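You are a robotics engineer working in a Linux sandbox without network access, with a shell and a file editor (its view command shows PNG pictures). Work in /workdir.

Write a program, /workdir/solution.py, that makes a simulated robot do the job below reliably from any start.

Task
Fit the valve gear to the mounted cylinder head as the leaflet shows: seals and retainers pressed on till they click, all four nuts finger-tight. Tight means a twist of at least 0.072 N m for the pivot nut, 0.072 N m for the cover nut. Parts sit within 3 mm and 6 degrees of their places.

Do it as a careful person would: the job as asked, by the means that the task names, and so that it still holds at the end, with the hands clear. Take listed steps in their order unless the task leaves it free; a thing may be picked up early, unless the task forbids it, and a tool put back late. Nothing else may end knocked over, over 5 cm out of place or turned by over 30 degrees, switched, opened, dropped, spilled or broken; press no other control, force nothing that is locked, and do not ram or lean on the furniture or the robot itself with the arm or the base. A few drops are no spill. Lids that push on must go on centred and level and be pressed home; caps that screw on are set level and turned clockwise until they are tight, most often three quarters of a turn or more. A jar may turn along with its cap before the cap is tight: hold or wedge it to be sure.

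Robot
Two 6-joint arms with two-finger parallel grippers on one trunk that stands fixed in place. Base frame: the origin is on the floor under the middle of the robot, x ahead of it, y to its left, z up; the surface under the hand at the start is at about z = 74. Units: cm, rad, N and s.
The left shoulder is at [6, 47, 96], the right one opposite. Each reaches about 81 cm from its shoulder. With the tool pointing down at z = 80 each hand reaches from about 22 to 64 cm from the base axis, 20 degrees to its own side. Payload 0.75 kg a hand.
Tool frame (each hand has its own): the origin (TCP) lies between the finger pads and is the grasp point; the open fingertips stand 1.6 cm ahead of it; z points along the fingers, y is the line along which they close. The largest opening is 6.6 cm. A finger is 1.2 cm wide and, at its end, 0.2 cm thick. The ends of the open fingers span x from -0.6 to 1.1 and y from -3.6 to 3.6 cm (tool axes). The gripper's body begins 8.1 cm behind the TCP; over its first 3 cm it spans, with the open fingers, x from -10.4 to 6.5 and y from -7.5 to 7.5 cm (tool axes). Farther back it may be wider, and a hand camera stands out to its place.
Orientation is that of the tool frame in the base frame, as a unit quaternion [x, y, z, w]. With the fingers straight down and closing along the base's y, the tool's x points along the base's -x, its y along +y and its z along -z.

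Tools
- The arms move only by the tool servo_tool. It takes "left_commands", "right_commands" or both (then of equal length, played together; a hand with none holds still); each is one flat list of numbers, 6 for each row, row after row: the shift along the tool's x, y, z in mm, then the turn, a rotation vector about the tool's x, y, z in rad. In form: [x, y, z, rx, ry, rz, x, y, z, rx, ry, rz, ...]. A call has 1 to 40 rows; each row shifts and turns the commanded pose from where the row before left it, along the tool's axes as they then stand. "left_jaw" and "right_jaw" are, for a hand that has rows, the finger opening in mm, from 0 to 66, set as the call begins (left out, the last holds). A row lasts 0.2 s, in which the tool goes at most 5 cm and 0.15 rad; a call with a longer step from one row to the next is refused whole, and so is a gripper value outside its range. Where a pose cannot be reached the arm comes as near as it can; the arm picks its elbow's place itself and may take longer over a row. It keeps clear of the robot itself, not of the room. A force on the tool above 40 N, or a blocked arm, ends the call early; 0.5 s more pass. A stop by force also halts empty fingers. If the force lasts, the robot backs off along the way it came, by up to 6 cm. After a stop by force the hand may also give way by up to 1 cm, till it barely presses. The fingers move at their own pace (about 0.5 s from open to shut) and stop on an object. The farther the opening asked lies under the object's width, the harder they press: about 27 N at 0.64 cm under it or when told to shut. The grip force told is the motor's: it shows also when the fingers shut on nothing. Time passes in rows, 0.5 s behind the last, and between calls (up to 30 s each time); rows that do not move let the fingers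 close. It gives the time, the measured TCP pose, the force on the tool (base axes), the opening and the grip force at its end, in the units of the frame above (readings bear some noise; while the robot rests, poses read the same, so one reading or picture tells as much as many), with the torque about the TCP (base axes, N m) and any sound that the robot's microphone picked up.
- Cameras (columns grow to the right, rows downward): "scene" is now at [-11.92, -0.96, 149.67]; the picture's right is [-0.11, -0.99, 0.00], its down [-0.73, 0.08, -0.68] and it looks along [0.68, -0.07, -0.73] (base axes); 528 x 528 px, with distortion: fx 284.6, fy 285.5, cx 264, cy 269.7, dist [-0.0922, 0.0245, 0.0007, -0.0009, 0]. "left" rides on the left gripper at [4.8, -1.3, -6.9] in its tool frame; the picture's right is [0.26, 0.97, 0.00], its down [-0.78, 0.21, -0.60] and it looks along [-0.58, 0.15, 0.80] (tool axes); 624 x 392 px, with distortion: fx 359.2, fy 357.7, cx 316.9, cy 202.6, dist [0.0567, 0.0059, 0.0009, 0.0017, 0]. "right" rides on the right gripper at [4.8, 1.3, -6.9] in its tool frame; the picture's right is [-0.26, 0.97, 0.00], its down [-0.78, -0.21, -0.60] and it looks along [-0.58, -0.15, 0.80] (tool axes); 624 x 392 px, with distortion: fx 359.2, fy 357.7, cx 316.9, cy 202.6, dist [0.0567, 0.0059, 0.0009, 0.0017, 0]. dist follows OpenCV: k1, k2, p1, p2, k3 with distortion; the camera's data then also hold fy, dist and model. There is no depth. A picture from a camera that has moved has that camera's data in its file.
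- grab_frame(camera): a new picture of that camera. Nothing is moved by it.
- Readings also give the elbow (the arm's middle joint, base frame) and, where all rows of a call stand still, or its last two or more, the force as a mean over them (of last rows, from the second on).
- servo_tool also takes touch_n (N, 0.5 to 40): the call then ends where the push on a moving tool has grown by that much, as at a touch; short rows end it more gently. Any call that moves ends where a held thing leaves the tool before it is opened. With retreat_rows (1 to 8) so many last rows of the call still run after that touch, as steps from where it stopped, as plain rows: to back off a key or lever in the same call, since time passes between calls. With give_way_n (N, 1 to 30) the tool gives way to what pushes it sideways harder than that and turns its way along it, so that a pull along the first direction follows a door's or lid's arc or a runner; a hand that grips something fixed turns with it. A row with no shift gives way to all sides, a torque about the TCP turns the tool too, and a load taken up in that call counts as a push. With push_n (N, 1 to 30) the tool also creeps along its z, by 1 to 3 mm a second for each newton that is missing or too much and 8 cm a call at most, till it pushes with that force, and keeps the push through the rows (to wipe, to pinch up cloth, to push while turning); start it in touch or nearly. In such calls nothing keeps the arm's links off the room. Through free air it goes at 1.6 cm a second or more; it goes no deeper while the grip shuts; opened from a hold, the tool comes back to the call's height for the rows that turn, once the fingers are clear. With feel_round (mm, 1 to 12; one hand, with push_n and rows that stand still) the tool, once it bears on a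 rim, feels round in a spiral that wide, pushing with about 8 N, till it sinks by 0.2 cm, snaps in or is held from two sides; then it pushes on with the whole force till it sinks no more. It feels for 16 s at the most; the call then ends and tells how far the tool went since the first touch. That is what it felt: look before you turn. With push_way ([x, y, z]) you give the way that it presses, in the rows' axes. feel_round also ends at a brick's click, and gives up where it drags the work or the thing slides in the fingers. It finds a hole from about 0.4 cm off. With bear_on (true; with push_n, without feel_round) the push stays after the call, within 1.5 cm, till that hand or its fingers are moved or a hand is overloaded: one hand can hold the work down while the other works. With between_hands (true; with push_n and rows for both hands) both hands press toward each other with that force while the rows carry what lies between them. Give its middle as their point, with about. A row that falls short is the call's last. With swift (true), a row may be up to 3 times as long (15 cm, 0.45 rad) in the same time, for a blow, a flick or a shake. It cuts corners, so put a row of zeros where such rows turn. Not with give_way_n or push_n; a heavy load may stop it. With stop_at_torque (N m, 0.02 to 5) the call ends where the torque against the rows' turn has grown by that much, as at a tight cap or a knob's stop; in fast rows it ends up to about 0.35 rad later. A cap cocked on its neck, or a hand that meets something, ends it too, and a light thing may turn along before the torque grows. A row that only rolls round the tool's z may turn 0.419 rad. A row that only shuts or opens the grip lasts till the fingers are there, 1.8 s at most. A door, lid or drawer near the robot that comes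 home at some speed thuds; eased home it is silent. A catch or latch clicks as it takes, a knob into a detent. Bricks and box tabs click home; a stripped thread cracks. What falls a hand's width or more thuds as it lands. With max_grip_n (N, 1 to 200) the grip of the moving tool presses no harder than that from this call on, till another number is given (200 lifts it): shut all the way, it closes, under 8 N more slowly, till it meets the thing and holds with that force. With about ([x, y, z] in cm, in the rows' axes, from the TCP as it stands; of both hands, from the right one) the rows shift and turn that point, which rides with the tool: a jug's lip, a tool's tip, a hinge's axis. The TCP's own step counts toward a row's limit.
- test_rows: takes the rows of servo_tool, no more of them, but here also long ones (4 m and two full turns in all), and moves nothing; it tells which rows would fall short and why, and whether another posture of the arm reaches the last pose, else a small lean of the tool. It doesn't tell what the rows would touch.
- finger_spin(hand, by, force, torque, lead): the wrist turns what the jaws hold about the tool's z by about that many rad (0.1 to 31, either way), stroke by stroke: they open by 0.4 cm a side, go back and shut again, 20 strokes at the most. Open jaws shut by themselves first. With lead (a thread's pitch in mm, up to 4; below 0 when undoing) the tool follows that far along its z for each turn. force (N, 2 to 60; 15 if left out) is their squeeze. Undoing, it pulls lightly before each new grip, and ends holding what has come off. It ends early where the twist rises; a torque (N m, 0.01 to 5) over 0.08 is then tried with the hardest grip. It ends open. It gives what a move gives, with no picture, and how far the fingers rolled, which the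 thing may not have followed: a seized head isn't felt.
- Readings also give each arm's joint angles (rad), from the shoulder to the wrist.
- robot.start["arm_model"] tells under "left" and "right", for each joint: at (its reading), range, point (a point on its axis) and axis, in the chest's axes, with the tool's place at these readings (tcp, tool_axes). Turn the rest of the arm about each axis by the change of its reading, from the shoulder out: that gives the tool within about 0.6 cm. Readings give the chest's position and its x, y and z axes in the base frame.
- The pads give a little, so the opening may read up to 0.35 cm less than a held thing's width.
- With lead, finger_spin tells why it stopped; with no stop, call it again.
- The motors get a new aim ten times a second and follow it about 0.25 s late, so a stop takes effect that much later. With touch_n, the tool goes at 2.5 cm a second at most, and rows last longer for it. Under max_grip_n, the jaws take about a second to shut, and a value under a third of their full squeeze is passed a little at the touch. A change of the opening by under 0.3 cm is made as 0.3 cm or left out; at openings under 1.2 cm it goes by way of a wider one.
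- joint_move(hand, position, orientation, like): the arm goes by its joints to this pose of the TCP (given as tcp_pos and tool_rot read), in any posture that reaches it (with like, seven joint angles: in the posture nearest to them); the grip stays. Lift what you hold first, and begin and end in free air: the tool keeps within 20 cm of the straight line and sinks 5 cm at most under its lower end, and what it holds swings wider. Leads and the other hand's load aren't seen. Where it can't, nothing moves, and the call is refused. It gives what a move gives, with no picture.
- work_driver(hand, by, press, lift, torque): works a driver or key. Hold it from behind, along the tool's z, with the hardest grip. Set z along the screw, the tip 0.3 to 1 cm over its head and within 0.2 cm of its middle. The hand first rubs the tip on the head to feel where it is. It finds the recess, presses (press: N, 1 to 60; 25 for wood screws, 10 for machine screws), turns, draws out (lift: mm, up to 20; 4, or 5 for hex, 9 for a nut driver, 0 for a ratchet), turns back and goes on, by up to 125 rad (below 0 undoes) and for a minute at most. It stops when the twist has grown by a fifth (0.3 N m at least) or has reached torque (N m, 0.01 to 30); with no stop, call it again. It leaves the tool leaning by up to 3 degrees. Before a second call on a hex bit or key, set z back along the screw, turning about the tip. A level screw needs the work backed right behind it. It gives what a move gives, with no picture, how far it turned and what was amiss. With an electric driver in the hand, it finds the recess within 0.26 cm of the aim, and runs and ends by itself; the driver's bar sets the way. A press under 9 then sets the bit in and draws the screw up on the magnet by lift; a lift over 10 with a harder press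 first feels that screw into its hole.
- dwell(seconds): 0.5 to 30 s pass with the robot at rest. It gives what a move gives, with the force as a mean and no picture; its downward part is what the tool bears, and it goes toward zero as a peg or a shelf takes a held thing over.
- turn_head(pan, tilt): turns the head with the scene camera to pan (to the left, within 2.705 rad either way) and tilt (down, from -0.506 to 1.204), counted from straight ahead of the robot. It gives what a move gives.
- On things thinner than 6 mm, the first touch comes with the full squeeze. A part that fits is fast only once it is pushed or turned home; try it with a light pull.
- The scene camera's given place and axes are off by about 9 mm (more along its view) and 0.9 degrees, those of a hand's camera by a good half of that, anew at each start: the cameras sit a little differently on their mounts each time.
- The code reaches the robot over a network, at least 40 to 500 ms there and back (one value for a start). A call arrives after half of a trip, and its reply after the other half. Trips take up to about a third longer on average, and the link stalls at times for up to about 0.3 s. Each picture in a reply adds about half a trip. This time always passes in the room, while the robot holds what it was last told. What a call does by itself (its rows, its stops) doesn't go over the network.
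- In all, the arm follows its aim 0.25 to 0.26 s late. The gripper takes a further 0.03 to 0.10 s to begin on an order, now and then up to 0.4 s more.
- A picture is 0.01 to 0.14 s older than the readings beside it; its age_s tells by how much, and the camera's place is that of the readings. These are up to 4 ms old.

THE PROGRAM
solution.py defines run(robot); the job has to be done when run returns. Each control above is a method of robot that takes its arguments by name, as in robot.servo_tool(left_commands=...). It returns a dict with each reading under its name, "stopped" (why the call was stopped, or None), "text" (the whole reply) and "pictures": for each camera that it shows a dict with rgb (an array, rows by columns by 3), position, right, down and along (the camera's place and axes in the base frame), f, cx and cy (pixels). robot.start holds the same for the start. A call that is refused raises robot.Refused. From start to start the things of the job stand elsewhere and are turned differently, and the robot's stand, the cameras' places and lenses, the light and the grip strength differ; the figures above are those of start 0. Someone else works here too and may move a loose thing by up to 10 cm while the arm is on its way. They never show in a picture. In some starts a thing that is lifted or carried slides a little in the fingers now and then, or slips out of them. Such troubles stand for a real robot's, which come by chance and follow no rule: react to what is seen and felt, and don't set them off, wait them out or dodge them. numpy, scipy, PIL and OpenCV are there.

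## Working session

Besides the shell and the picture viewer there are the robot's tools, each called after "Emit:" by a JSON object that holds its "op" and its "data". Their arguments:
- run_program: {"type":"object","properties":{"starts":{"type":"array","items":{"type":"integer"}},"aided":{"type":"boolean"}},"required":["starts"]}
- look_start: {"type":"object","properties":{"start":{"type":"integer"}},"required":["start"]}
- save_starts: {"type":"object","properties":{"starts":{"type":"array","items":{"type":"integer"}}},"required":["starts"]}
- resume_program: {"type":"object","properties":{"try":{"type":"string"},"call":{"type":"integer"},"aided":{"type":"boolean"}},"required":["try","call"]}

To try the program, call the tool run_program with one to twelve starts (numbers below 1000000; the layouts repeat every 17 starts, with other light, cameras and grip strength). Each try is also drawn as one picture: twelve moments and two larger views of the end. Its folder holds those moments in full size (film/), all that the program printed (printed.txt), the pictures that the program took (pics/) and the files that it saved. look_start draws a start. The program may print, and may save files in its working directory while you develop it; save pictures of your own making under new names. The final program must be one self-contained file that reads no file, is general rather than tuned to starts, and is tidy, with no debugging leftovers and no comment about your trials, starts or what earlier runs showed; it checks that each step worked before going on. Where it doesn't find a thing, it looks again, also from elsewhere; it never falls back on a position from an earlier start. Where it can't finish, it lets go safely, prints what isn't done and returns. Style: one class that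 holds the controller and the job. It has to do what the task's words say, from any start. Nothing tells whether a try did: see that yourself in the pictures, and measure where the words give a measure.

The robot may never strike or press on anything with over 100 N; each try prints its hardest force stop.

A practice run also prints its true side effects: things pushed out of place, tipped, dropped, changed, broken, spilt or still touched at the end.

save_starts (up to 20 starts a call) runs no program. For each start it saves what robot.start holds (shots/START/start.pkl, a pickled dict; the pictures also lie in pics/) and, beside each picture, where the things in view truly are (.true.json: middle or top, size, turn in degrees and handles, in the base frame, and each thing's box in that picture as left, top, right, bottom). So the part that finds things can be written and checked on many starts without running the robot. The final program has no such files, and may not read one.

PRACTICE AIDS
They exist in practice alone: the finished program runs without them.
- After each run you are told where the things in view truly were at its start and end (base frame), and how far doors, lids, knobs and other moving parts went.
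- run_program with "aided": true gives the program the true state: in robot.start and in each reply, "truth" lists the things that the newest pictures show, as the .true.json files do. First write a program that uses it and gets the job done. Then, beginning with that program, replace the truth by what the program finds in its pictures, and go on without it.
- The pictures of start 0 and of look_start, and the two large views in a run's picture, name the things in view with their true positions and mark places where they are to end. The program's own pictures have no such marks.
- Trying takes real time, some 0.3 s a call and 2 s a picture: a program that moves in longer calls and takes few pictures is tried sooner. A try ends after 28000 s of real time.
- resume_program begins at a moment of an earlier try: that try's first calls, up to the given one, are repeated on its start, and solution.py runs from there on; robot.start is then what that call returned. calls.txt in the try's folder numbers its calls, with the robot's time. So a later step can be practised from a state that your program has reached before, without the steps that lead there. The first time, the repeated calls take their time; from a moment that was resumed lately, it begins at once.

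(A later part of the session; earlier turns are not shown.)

```bash
cd /workdir; grep -v "  v[0-9]* " runs/037_start51/log.txt | cut -c1-170
```

```text
1498 #696 CHECKPOINT S call 696
1498 #696 PLAN gasket [ 46.71 -26.82] right t0 A c1.9 at[-4.7 -2.3] h88>90 
1515 #705 gripped gasket 0.61 6.6
1520 #708     rolled score 0.75 len 229 [ 0.4 -0.5  0.5] [ 0.1  0.1 -0.5]
1522 #710     rolled score 0.75 len 229 [-0.  0.  0.] [0.  0.  0.1]
1527 #714     over 16.00 mm [-0.7 -0.2] z 16.0 deg [ 0.1  0.2 -0.1] F [4. 7. 0.] w 0.61 TRUE [ 0.1  0.  16.1] yaw 0 tilt 0
1529 #717     rolled score 0.74 len 228 [ 0.  -0.   0.1] [-0.  -0.2 -0. ]
1529 #717     past mm [-0.6  0.3] z 15.54 deg [ 0.3 -0.3 -0.1] F [2. 1. 3.] w 0.61 TRUE [ 0.1  0.1 15.6] yaw 0 tilt 0
1529 #717 PECK 0 True roll [0.05 0.06 0.47]
1532 #719     rolled score 0.75 len 228 [-0.1  0.1 -0.2] [-0.   0.5  0.1]
1536 #722     over 16.00 mm [0.7 0.5] z 16.44 deg [ 0.3 -0.4 -0.1] F [ -7. -10.  -2.] w 0.61 TRUE [ 0.2  0.  16.5] yaw 0 tilt 0
1539 #725     rolled score 0.75 len 227 [ 0.   0.1 -0. ] [ 0.2 -0.2  0. ]
1539 #725     past mm [0.1 0.1] z 15.64 deg [ 0.2 -0.5  0.1] F [-4. -6.  0.] w 0.61 TRUE [ 0.1  0.  15.7] yaw 0 tilt 0
1539 #725 PECK 1 True roll [-0.22 -0.09  0.3 ]
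1541 #727     rolled score 0.75 len 227 [-0. -0.  0.] [-0.1  0.1  0. ]
1544 #729     over 16.00 mm [0.1 0.3] z 16.35 deg [-0.  -0.2 -0.1] F [ -7. -10.  -2.] w 0.61 TRUE [ 0.1  0.1 16.4] yaw 0 tilt 0
1547 #732     rolled score 0.74 len 227 [-0.   0.1 -0. ] [ 0.  -0.1 -0. ]
1547 #732     past mm [ 0.  -0.9] z 15.45 deg [ 0.  -0.1 -0. ] F [1. 2. 2.] w 0.61 TRUE [ 0.1 -0.1 15.5] yaw 0 tilt 0
1547 #732 PECK 2 True roll [-0.24 -0.02  0.29]
1549 #734     rolled score 0.76 len 227 [-0.  -0.  -0.1] [-0.   0.1  0. ]
1553 #737     over 16.00 mm [0.1 0.5] z 16.34 deg [ 0.1  0.  -0.1] F [ 8. 10.  0.] w 0.61 TRUE [ 0.1  0.1 16.4] yaw 0 tilt 0
1556 #740     rolled score 0.75 len 229 [ 0. -0. -0.] [ 0.  0. -0.]
1556 #740     past mm [-1.1  0.3] z 15.39 deg [ 0.  -0.2  0.1] F [1. 2. 3.] w 0.61 TRUE [ 0.   0.1 15.5] yaw 0 tilt 0
1556 #740 PECK 3 True roll [-0.38  0.02  0.32]
1559 #742     rolled score 0.77 len 243 [ 0.1 -0.2 -1.6] [ 0.   2.  -0.2]
1561 #743     over 16.00 mm [0.2 0. ] z 16.51 deg [ 0.2 -0.2 -0. ] F [ 9. 10.  0.] w 0.61 TRUE [ 0.2  0.  16.6] yaw 0 tilt 0
1565 #746     rolled score 0.75 len 240 [-0.   0.1  0.5] [ 0.2 -0.6  0.1]
1565 #746     past mm [-0.2 -0.3] z 15.52 deg [ 0.  -0.5  0. ] F [1. 2. 2.] w 0.61 TRUE [ 0.1  0.  15.6] yaw 0 tilt 0
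1565 #746 PECK 4 True roll [-1.82 -0.19  0.44]
1567 #748     rolled score 0.76 len 240 [-0. -0.  0.] [-0. -0. -0.]
1571 #750     over 16.00 mm [ 0.3 -0.1] z 16.12 deg [-0.2  0.2 -0. ] F [-3. -4. -1.] w 0.61 TRUE [ 0.2  0.  16.2] yaw 0 tilt 0
1574 #753     rolled score 0.75 len 240 [ 0.  0. -0.] [0. 0. 0.]
1574 #753     past mm [-0.3  0. ] z 15.4 deg [ 0.1 -0.2  0.1] F [2. 2. 3.] w 0.61 TRUE [ 0.1  0.  15.5] yaw 0 tilt 0
1574 #753 PECK 5 True roll [-1.8  -0.19  0.44]
1577 #755     rolled score 0.78 len 256 [-0.2 -0.1 -3.9] [-2.3  3.6  0.1]
1581 #757     over 16.00 mm [ 0.  -0.3] z 16.44 deg [-0.1 -0.  -0.1] F [ 6. 10.  1.] w 0.61 TRUE [ 0.1  0.  16.5] yaw 0 tilt 0
1585 #760     rolled score 0.78 len 256 [0.  0.1 0.3] [ 0.1 -0.4  0.1]
1585 #760     past mm [0.5 0.1] z 15.51 deg [ 0.1 -0.4 -0. ] F [1. 2. 2.] w 0.61 TRUE [ 0.2  0.1 15.6] yaw 0 tilt 0
1585 #760 PECK 6 True roll [-5.09  2.02  0.18]
1588 #762     rolled score 0.73 len 265 [ 0.4  0.  -3.5] [-1.7  1.8 -0.3]
1590 #763     over 16.00 mm [0.3 0.1] z 16.42 deg [-0.1 -0.  -0.1] F [8. 9. 0.] w 0.61 TRUE [ 0.1  0.  16.6] yaw 0 tilt 1
1594 #766     rolled score 0.78 len 264 [-0.4 -0.3  1.6] [ 0.6 -0.2  0. ]
1594 #766     past mm [-0.1 -0.2] z 15.73 deg [ 0.7 -0.1  0.1] F [1. 1. 3.] w 0.61 TRUE [ 0.1  0.  15.7] yaw 0 tilt 1
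1596 #768     rolled score 0.78 len 264 [-0.  -0.1  0.1] [-0.  0. -0.]
1598 #769     over 16.00 mm [0.3 0. ] z 16.49 deg [-0.  -0.1  0.1] F [-3. -4. -3.] w 0.61 TRUE [ 0.1  0.  16.5] yaw 0 tilt 0
1607 #772     rolled score 0.70 len 223 [-1.   0.1  8. ] [ 2.9 -6.9  0.7]
1607 #772     past mm [-0.4  0.4] z 16.6 deg [ 2.9 -6.9  0.7] F [-4. -8. -0.] w 0.61 TRUE [ 0.1  0.1 16.3] yaw 0 tilt 8
1611 #774     rolled score 0.75 len 221 [ 0.4 -0.1 -1. ] [-0.8 -0.7 -0.5]
1614 #776     over 16.00 mm [-0.4 -0.9] z 16.32 deg [-0.1  0.1  0.2] F [-5. -6. -2.] w 0.61 TRUE [ 0.1 -0.1 16.4] yaw 0 tilt 0
1622 #779     rolled score 0.69 len 196 [-0.6  0.1  5.7] [ 0.1 -5.9  0.7]
1622 #779     past mm [-1.7 -0.6] z 15.9 deg [ 0.1 -5.8  0.7] F [ 8. 10.  2.] w 0.61 TRUE [ 0.  0. 16.] yaw 0 tilt 7
1626 #781     rolled score 0.75 len 201 [ 0.4 -0.2  0.5] [ 0.3 -1.6 -0.7]
1629 #783     over 16.00 mm [0.1 0.5] z 16.15 deg [-0.2 -0.1  0. ] F [10. 12.  0.] w 0.61 TRUE [ 0.1  0.1 16.2] yaw 0 tilt 0
1638 #786     rolled score 0.75 len 205 [ 0.  -0.  -0.9] [-0.1  1.  -0.1]
1638 #786     past mm [-0.3 -0.1] z 15.19 deg [-0.2  1.3  0.1] F [2. 3. 2.] w 0.61 TRUE [ 0.1  0.  15.2] yaw 0 tilt 2
1638 #786 PECK 7 True roll [7.37 0.83 0.15]
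1642 #789     rolled score 0.74 len 205 [ 0.  -0.1 -0.1] [-0.   0.1 -0.1]
1644 #791     rolled score 0.74 len 205 [-0. -0. -0.] [-0.   0.1 -0. ]
1647 #794     over 16.00 mm [-0.7 -0.4] z 16.05 deg [-0.3  0.   0. ] F [3. 2. 4.] w 0.61 TRUE [ 0.1 -0.1 16. ] yaw 0 tilt 1
1650 #797     rolled score 0.72 len 185 [-0.4  0.1  6.2] [-0.6 -7.5  0.3]
1650 #797     past mm [-1.4 -0.6] z 15.8 deg [-0.7 -7.3  0.3] F [5. 6. 0.] w 0.61 TRUE [ 0.   0.  15.9] yaw 0 tilt 8
1654 #799     rolled score 0.71 len 187 [-0.  -0.1  1. ] [-0.2 -1.3 -0.1]
1656 #800     over 16.00 mm [0.  0.5] z 16.12 deg [-0.3  0.   0.3] F [-10. -11.  -2.] w 0.61 TRUE [ 0.1  0.1 16.2] yaw 0 tilt 1
1664 #802   !! servo_tool ['stopped in row 4 (right hand): the held thing left the tool; the commanded pose is now the measured one']
1666 #802 FAILED Traceback (most recent call last):
  File "<string>", line 111, in main
  File "<string>", line 204, in task_peck
  File "job", line 1122, in put_on
  File "job", line 1094, in pass_gate
  File "job", line 225, in slide
  File "<string>", line 64, in glide
  File "job", line 202, in glide
  File "<string>", line 79, in send
  File "job", line 176, in send
<run_path>.Trouble: the gasket has left the fingers

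1666 #802 cpu 29.82
```

```bash
cd /workdir; ls; wc -l src/*; cat dev/go.sh; cat src/a_geom.py src/b_view.py
```

```text
dev
pics
runs
shots
solution.py
src
start0
   193 src/a_geom.py
   209 src/b_view.py
   249 src/c_parts.py
    87 src/d_arm.py
   261 src/e_drive.py
   191 src/f_see.py
   468 src/g_plan.py
   375 src/h_act.py
   322 src/i_find.py
   121 src/j_job.py
  2476 total
#!/bin/sh
# usage: go.sh [resume] [upto]
printf "import os; os.environ['OMP_NUM_THREADS']=os.environ['OPENBLAS_NUM_THREADS']='1'\nexec(open('/workdir/dev/devjob.py').read())\ncv2.setNumThreads(1)\ndef run(robot): main(robot,'%s',%s)\n" "$1" "${2:-17}" > /workdir/solution.py
import collections
import functools
import itertools
import math

import cv2
import numpy as np
from scipy.spatial.transform import Rotation

TABLE = 74.0
TRUNK = (18.2, 86.3)  # the hands keep ahead of this x while they are below this z
UP = np.array([0.0, 0.0, 1.0])
DEG = math.pi / 180


class Record:
    """Named values that belong together."""

    def __init__(self, **values):
        vars(self).update(values)


# ------------------------------------------------------------------------------- poses

def turn(vector):
    return cv2.Rodrigues(np.asarray(vector, float))[0]


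def turn_vector(matrix):
    return Rotation.from_matrix(matrix[:3, :3]).as_rotvec()


def pose(place=(0, 0, 0), yaw=0.0, axes=None):
    out = np.eye(4)
    out[:3, :3] = turn([0, 0, yaw]) if axes is None else axes
    out[:3, 3] = place
    return out


def inv(a):
    return pose(-a[:3, :3].T @ a[:3, 3], axes=a[:3, :3].T)


def apply(a, points):
    return np.asarray(points, float) @ a[:3, :3].T + a[:3, 3]


def shifted(a, shift):
    return pose(a[:3, 3] + shift, axes=a[:3, :3])


def nudged(a, step):
    """The pose shifted by step[:3] and turned about its own origin by step[3:]."""
    return pose(a[:3, 3] + step[:3], axes=turn(step[3:]) @ a[:3, :3])


def step_between(a, b):
    return np.r_[b[:3, 3] - a[:3, 3], turn_vector(b[:3, :3] @ a[:3, :3].T)]


def blend(a, b, share):
    return nudged(a, step_between(a, b) * share)


def yaw_of(a):
    return math.atan2(a[1, 0] - a[0, 1], a[0, 0] + a[1, 1])


def lean_of(a):
    return math.acos(min(1.0, max(-1.0, a[2, 2])))


def wrap(angle, period=2 * math.pi):
    return (angle + period / 2) % period - period / 2


def unit(v):
    return v / np.maximum(np.linalg.norm(v, axis=-1, keepdims=True), 1e-12)


def norm(v):
    return float(np.linalg.norm(v))


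def level(yaw):
    return np.array([math.cos(yaw), math.sin(yaw), 0.0])


def bearing(v):
    return math.atan2(v[1], v[0])


# ------------------------------------------------------------------------------ shapes

def solid(low, high, holes=(), edges="lhs"):
    """The convex hull of two rings of corners, less its holes; low, high and side edges may be looked for."""
    low, high = np.array(low, float), np.array(high, float)
    corners = np.vstack([low, high])
    centre, after_low, after_high = corners.mean(0), np.roll(low, -1, 0), np.roll(high, -1, 0)
    normals = np.vstack([np.cross(after_high - low, high - after_low),
                         np.cross(low, after_low).sum(0), np.cross(high, after_high).sum(0)])
    spots = np.vstack([(low + after_high) / 2, low[0], high[0]])
    normals = unit(normals) * np.sign(np.sum(normals * (spots - centre), 1))[:, None]
    return Record(low=low, high=high, holes=list(holes), edges=edges, centre=centre, normals=normals,
                  radius=np.linalg.norm(corners - centre, axis=1).max(), offsets=np.sum(normals * spots, 1))


def edge_samples(body, gap, edges=None):
    """Rows of (point, step along the edge, the normals of the two faces that meet there)."""
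    k, n, low, high, rows = len(body.low), body.normals, body.low, body.high, []
    for i in range(k):
        j = (i + 1) % k
        for key, a, b, other in (("l", low[i], low[j], n[k]), ("h", high[i], high[j], n[k + 1]),
                                 ("s", low[i], high[i], n[i - 1])):
            if key in (edges or body.edges):
                count = int(norm(b - a) / gap + 0.613) or 1
                rows += [np.r_[a + (b - a) * (m + 0.5) / count, (b - a) / count, n[i], other] for m in range(count)]
    return rows + [row for hole in body.holes for row in edge_samples(hole, gap)]


def span(body, eye, rays, grow):
    """Where the rays enter and leave a solid's hull, as shares of their length."""
    room, rate = body.offsets + grow - body.normals @ eye, rays @ body.normals.T
    rate[np.abs(rate) < 1e-9] = 1e-9
    at = room / rate
    return np.where(rate < 0, at, -np.inf).max(1), np.where(rate > 0, at, np.inf).min(1)


def prism(outline, z0, z1, holes=(), edges="lhs", top=None):
    def ring(points, z):
        return np.c_[np.array(points, float), np.full(len(points), z)]
    cuts = [prism(hole, z0, z1, edges="lh") if isinstance(hole, np.ndarray) else hole for hole in holes]
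    return solid(ring(outline, z0), ring(outline if top is None else top, z1), cuts, edges)


def circle(radius, x=0.0, y=0.0, sides=20):
    angles = np.arange(sides) * 2 * math.pi / sides
    return np.c_[x + radius * np.cos(angles), y + radius * np.sin(angles)]


def post(radius, z0, z1, x=0.0, y=0.0, top=None, bore=0.0, edges="lhs"):
    holes = [circle(bore, x, y)] if bore else []
    return prism(circle(radius, x, y), z0, z1, holes, edges, None if top is None else circle(top, x, y))


def rounded(x0, x1, half, radius=0.0, steps=1):
    """The outline of a rectangle from x0 to x1 with its corners cut in so many steps."""
    points = []
    for quarter, (x, y) in enumerate(((x1 - radius, half - radius), (x0 + radius, half - radius),
                                      (x0 + radius, radius - half), (x1 - radius, radius - half))):
        angles = (quarter + np.linspace(0, 1, steps + 1 if radius else 1)) * math.pi / 2
        points += [(x + radius * math.cos(a), y + radius * math.sin(a)) for a in angles]
    return np.array(points)


def shape(solids, gap=0.15):
    """Solids in a frame of their own, with sample points along their edges."""
    rows = np.array([row for body in solids for row in edge_samples(body, gap)]).reshape(-1, 12)
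    corners = np.vstack([np.vstack([body.low, body.high]) for body in solids])
    centre = (corners.min(0) + corners.max(0)) / 2
    return Record(solids=solids, points=rows[:, :3], steps=rows[:, 3:6], first=rows[:, 6:9], second=rows[:, 9:],
                  crease=np.sum(rows[:, 6:9] * rows[:, 9:], 1) < 0.75, corners=corners, centre=centre,
                  radius=np.linalg.norm(corners - centre, axis=1).max())


def hides(form, eye, points, grow=-0.012):
    """Which of the points a shape hides from the eye."""
    rays = points - eye
    hidden, ways = np.zeros(len(points), bool), unit(rays)
    for body in form.solids:
        to = body.centre - eye
        near = np.flatnonzero(~hidden & (to @ to - (ways @ to) ** 2 < (body.radius + abs(grow)) ** 2))
        if len(near):
            enter, leave = span(body, eye, rays[near], grow)
            enter, leave = np.maximum(enter, 0), np.minimum(leave, 1)
            hit = enter < leave
            for hole in body.holes:
                first, last = span(hole, eye, rays[near], np.r_[np.full(len(hole.low), -grow), [abs(grow)] * 2])
                hit &= (first > enter + 1e-6) | (last < leave - 1e-6)
            hidden[near] = hit
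    return hidden


def gap_to(form, points, limit=3.0):
    """Roughly how far the nearest of the points lies outside a shape (below zero inside), up to a limit."""
    for body in form.solids:
        near = points[np.sum((points - body.centre) ** 2, 1) < (body.radius + max(limit, 0)) ** 2]
        if len(near):
            out = (near @ body.normals.T - body.offsets).max(1)
            for hole in body.holes:
                out = np.maximum(out, -(near @ hole.normals[:-2].T - hole.offsets[:-2]).max(1))
            limit = min(limit, out.min())
    return limit


# ---------------------------------------------------------------------------- pictures

def view_of(picture, upright=True):
    """A picture without distortion (a hand's is also turned upright) and its camera's pose."""
    rgb = np.asarray(picture["rgb"])
    height, width = rgb.shape[:2]
    f, centre = float(picture["f"]), np.array([picture["cx"], picture["cy"]], float)
    lens = np.array([[f, 0, centre[0]], [0, picture.get("fy", f), centre[1]], [0, 0, 1]])
    plain = np.array([[f, 0, centre[0]], [0, f, centre[1]], [0, 0, 1]])
    maps = cv2.initUndistortRectifyMap(lens, np.array(picture.get("dist", np.zeros(5)), float), None, plain,
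                                       (width, height), cv2.CV_32FC1)
    axes = Rotation.from_matrix(np.array([picture["right"], picture["down"], picture["along"]]).T).as_matrix()
    if upright:
        maps = [np.ascontiguousarray(m[::-1, ::-1]) for m in maps]
        centre, axes = np.array([width - 1, height - 1]) - centre, axes * [-1, -1, 1]
    rgb = cv2.remap(rgb.astype(np.float32), *maps, cv2.INTER_CUBIC, borderMode=cv2.BORDER_REPLICATE).clip(0, 255)
    valid = (maps[0] > 2) & (maps[0] < width - 3) & (maps[1] > 2) & (maps[1] < height - 3)
    place = pose(picture["position"], axes=axes)
    return Record(f=f, centre=centre, size=np.array([width, height]), rgb=rgb, valid=valid, read=place, pose=place,
                  smooth=cv2.GaussianBlur(rgb, (0, 0), 0.6), held=[], slopes=None)


def project(view, points):
    local = apply(inv(view.pose), points)
    return local[..., :2] / np.maximum(local[..., 2:], 0.3) * view.f + view.centre


def rays_of(view, pixels):
    flat = (np.asarray(pixels, float) - view.centre) / view.f
    return np.concatenate([flat, np.ones_like(flat[..., :1])], -1) @ view.pose[:3, :3].T


def on_plane(view, pixels, z):
    rays = rays_of(view, pixels)
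    return view.pose[:3, 3] + rays * ((z - view.pose[2, 3]) / np.minimum(rays[..., 2:], -1e-3))


def colours(view, pixels):
    pixels = np.asarray(pixels, np.float32)
    grid = pixels.reshape(-1, pixels.shape[-2], 2)
    out = cv2.remap(view.smooth, grid[..., 0], grid[..., 1], cv2.INTER_CUBIC, borderMode=cv2.BORDER_REPLICATE)
    return out.reshape(*pixels.shape[:-1], 3)


def sees(view, points, others=(), margin=0.06):
    """Which points lie in the picture, clear of the hand and of the other (shape, pose) pairs."""
    spots = np.round(project(view, points)).astype(int)
    seen = np.all((spots >= 0) & (spots < view.size), -1) & ((points - view.pose[:3, 3]) @ view.pose[:3, 2] > 1)
    seen[seen] = view.valid[spots[seen, 1], spots[seen, 0]]
    blockers = [(form, view.pose @ place, margin) for form, place in view.held]
    for form, place, grow in blockers + [(form, place, -0.012) for form, place in others]:
        back, index = inv(place), np.flatnonzero(seen)
        seen[index] = ~hides(form, apply(back, view.pose[:3, 3]), apply(back, points[index]), grow)
    return seen


def outline(view, form, place, others=(), margin=0.06):
    """The edges of a shape that a view shows, and how they move in it with the shape's pose."""
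    to_eye = apply(inv(place), view.pose[:3, 3]) - form.points
    rim = np.sum(to_eye * form.first, 1) * np.sum(to_eye * form.second, 1) < 0
    index = np.flatnonzero(rim | form.crease)
    index = index[sees(view, apply(place, form.points[index]), [(form, place), *others], margin)]
    points, steps = apply(place, form.points[index]), form.steps[index] @ place[:3, :3].T
    along = project(view, points + steps / 2) - project(view, points - steps / 2)
    weights = np.minimum(np.linalg.norm(along, axis=1) / 4, 1) * np.where(rim[index], 1.0, 0.6)
    normals = unit(along)[:, ::-1] * [1, -1]
    local = apply(inv(view.pose), points)
    rate = np.c_[normals, -np.sum(normals * local[:, :2], 1) / local[:, 2]] * view.f / local[:, 2:]
    rate = rate @ view.pose[:3, :3].T
    return Record(index=index, pixels=project(view, points), along=unit(along), normals=normals, weights=weights,
                  jacobian=np.c_[rate, np.cross(points - place[:3, 3], rate)])


def edges_near(view, edge, reach, keep=5):
    """For each sample of an outline, where the picture has edges along its normal, and how clear they are."""
    offsets = np.arange(-reach - 1, reach + 1.01, 0.5)
    lines = edge.pixels[:, None] + edge.normals[:, None] * offsets[:, None]
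    profile = np.mean([colours(view, lines + edge.along[:, None] * side) for side in (-1.3, 0, 1.3)], 0)
    slope = np.linalg.norm(profile[:, 2:] - profile[:, :-2], axis=2)
    left, mid, right = slope[:, :-2], slope[:, 1:-1], slope[:, 2:]
    clear = mid / (1.6 + 0.03 * profile[:, 2:-2].mean(2))
    clear = np.where((mid > left) & (mid >= right), clear ** 2 / (1 + clear ** 2), 0)
    spots = offsets[2:-2] + 0.25 * ((left - right) / np.minimum(left - 2 * mid + right, -1e-6)).clip(-1, 1)
    best = np.argsort(-mid * (clear > 0), 1)[:, :keep]
    strength = np.take_along_axis(mid, best, 1)
    return (np.take_along_axis(spots, best, 1),
            np.take_along_axis(clear, best, 1) * (strength / np.maximum(strength[:, :1], 1e-6)) ** 0.25)


def match(spots, clear, moved, width):
    """Each sample's share of belief in the edges near it, their mean offset, and its best agreement."""
    belief = clear * np.exp(-0.5 * ((spots - moved[..., None]) / width) ** 2)
    total = belief.sum(-1)
    return total / (total + 0.25), np.sum(belief * spots, -1) / (total + 1e-12), belief.max(-1)


def fit(view, form, prior, spread, others=(), reach=8.0, start=None, tries=24, margin=0.06):
    """A shape's pose as a picture shows it, kept near a prior pose by the given spreads."""
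    spread = np.asarray(spread, float)
    cover = np.diag(spread ** 2) if spread.ndim == 1 else spread
    stiffness, place = np.linalg.inv(cover), prior if start is None else start
    for width_of_search in (reach, min(reach, 4.0), 2.5):
        edge = outline(view, form, place, others, margin)
        length = edge.weights.sum()
        if length < 3:
            return Record(pose=prior, measured=prior, score=0.0, length=0.0, info=np.zeros((6, 6)), surprise=0.0)
        spots, clear = edges_near(view, edge, width_of_search + 1)
        jacobian, home = edge.jacobian, step_between(place, prior)
        weights = edge.weights * min(0.6, 60 / length)
        motion = jacobian.T @ (jacobian * edge.weights[:, None]) / length
        root = np.linalg.cholesky(np.linalg.inv(stiffness + motion * 10 / width_of_search ** 2))
        steps = np.vstack([np.zeros(6), np.random.default_rng(0).normal(size=(tries - 1, 6)) @ root.T])
        for width in np.repeat(np.geomspace(max(width_of_search / 3.5, 0.9), 0.7, 5), 2):
            share, target, _ = match(spots, clear, steps @ jacobian.T, width)
            weighted = jacobian * (share * weights / width ** 2)[..., None]
            info = weighted.transpose(0, 2, 1) @ jacobian
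            pull = np.einsum("hni,hn->hi", weighted, target) + stiffness @ home
            steps = np.linalg.solve(info + stiffness, pull[..., None])[..., 0]
        agree = match(spots, clear, steps @ jacobian.T, 0.9)[2]
        best = np.argmax(agree @ weights - 0.25 * np.sum((steps - home) @ stiffness * (steps - home), 1))
        place, tries = nudged(place, steps[best]), 1
    away = step_between(prior, place)
    unbiased = nudged(place, np.linalg.solve(info[best] + 0.3 * stiffness, stiffness @ away))
    return Record(pose=place, measured=unbiased, score=float(agree[best] @ edge.weights / length), length=length,
                  info=info[best], surprise=math.sqrt(away @ stiffness @ away))


def slopes_of(view):
    """At half size, how clearly the picture has an edge at each pixel, for eight directions."""
    if view.slopes is None:
        across, down = (cv2.Sobel(view.smooth, cv2.CV_32F, *order, scale=1 / 8) for order in ((1, 0), (0, 1)))
        floor, view.slopes = 2.5 + 0.04 * view.smooth.mean(2), []
        for angle in np.arange(8) * math.pi / 8:
            normal = np.sum((across * math.cos(angle) + down * math.sin(angle)) ** 2, 2)
            skew = np.sum((down * math.cos(angle) - across * math.sin(angle)) ** 2, 2)
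            slope = cv2.dilate(normal / (normal + 6 * skew + floor ** 2), np.ones((3, 3)))
            slope = cv2.GaussianBlur(slope, (0, 0), 1.2)
            view.slopes.append(cv2.resize(slope - cv2.blur(slope, (21, 21)) * 0.7, None, fx=0.5, fy=0.5,
                                          interpolation=cv2.INTER_AREA))
    return view.slopes


def sweep(view, form, places, reach, others=(), keep=4):
    """The poses, each shifted across the view by up to reach pixels, at which the edges agree best."""
    half, found, out = int(reach / 2) + 1, [], []
    padded = [np.pad(slope, half + 1) for slope in slopes_of(view)]
    for place in places:
        edge = outline(view, form, place, others)
        total = np.zeros((2 * half + 1, 2 * half + 1), np.float32)
        bins = np.round(np.arctan2(edge.normals[:, 1], edge.normals[:, 0]) * 8 / math.pi).astype(int) % 8
        for (u, v), k, weight in zip(np.round((edge.pixels - 0.5) / 2).astype(int) + 1, bins, edge.weights):
            total += padded[k][v:v + 2 * half + 1, u:u + 2 * half + 1] * weight
        total /= edge.weights.sum() + 5
        peaks = np.argwhere(total == cv2.dilate(total, np.ones((5, 5))))
        for v, u in peaks[np.argsort(-total[peaks[:, 0], peaks[:, 1]])[:2]]:
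            found.append((total[v, u], place, 2.0 * np.array([u - half, v - half])))
    for _, place, shift in sorted(found, key=lambda item: -item[0])[:keep]:
        eye, middle = view.pose[:3, 3], apply(place, form.centre)
        swing = turn(np.cross(unit(middle - eye), unit(rays_of(view, project(view, middle) + shift))))
        out.append(pose(eye - swing @ eye, axes=swing) @ place)
    return out


def mask_of(view, form, place, grow=0.0):
    """The pixels that a shape covers."""
    mask, corners = np.zeros(view.valid.shape, bool), project(view, apply(place, form.corners))
    pad = 2 + grow * view.f / max(norm(apply(place, form.centre) - view.pose[:3, 3]) - form.radius, 3)
    (u0, v0), (u1, v1) = (np.clip(p, 0, view.size).astype(int) for p in (corners.min(0) - pad, corners.max(0) + pad))
    if u1 > u0 and v1 > v0:
        step = 2 if form.radius > 4 else 1
        pixels = np.stack(np.meshgrid(np.arange(u0, u1, step), np.arange(v0, v1, step)), -1)
        eye, back = view.pose[:3, 3], inv(place)
        hit = hides(form, apply(back, eye), apply(back, eye + 99 * rays_of(view, pixels.reshape(-1, 2))), grow)
        mask[v0:v1, u0:u1] = np.kron(hit.reshape(pixels.shape[:2]), np.ones((step, step), bool))[:v1 - v0, :u1 - u0]
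    return mask


def explained(view, edge, region):
    """The share of the picture's edges within a region that lie on an outline."""
    across, down = (cv2.Sobel(view.smooth, cv2.CV_32F, *order, scale=1 / 8) for order in ((1, 0), (0, 1)))
    slope = np.sum(across ** 2 + down ** 2, 2) / (1.6 + 0.03 * view.smooth.mean(2)) ** 2
    clear, lines = (slope / (1 + slope)) ** 2 * region, np.zeros(region.shape, np.uint8)
    half = edge.along * (4.7 * edge.weights[:, None]).clip(0.7, 2.8)
    cv2.polylines(lines, list(np.round(np.stack([edge.pixels - half, edge.pixels + half], 1)).astype(np.int32)), False, 1, 5)
    return clear[lines > 0].sum() / (clear.sum() + 1e-6)


def hues_of(rgb, against):
    """Greenness, blueness and brightness of colours against another."""
    logs = np.log((rgb + 8) / (against + 8))
    blue = logs[..., 2] - logs[..., 0]
    return logs[..., 1] - logs[..., 0] - 0.38 * blue, blue, logs.mean(-1)


def tints_of(view, bench):
    """For each tint, the pixels that have it, given roughly the bench's colour in this picture."""
    green, blue, _ = hues_of(view.smooth, bench)
    plain = np.where((view.open & (np.abs(green) < 0.07) & (np.abs(blue) < 0.3))[..., None], view.smooth, bench)
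    hues = hues_of(view.smooth, cv2.medianBlur(np.round(plain).astype(np.uint8), 91).astype(np.float32))
    tints = {name: np.all([(value > low) & (value < high) for value, (low, high) in zip(hues, ranges)], 0)
             for name, ranges in TINTS.items()}
    tints["brass"] |= view.smooth.min(2) > 235
    return tints


def swell(mask, pixels):
    return cv2.dilate(mask.astype(np.uint8), cv2.getStructuringElement(cv2.MORPH_ELLIPSE, (2 * pixels + 1,) * 2)) > 0
```

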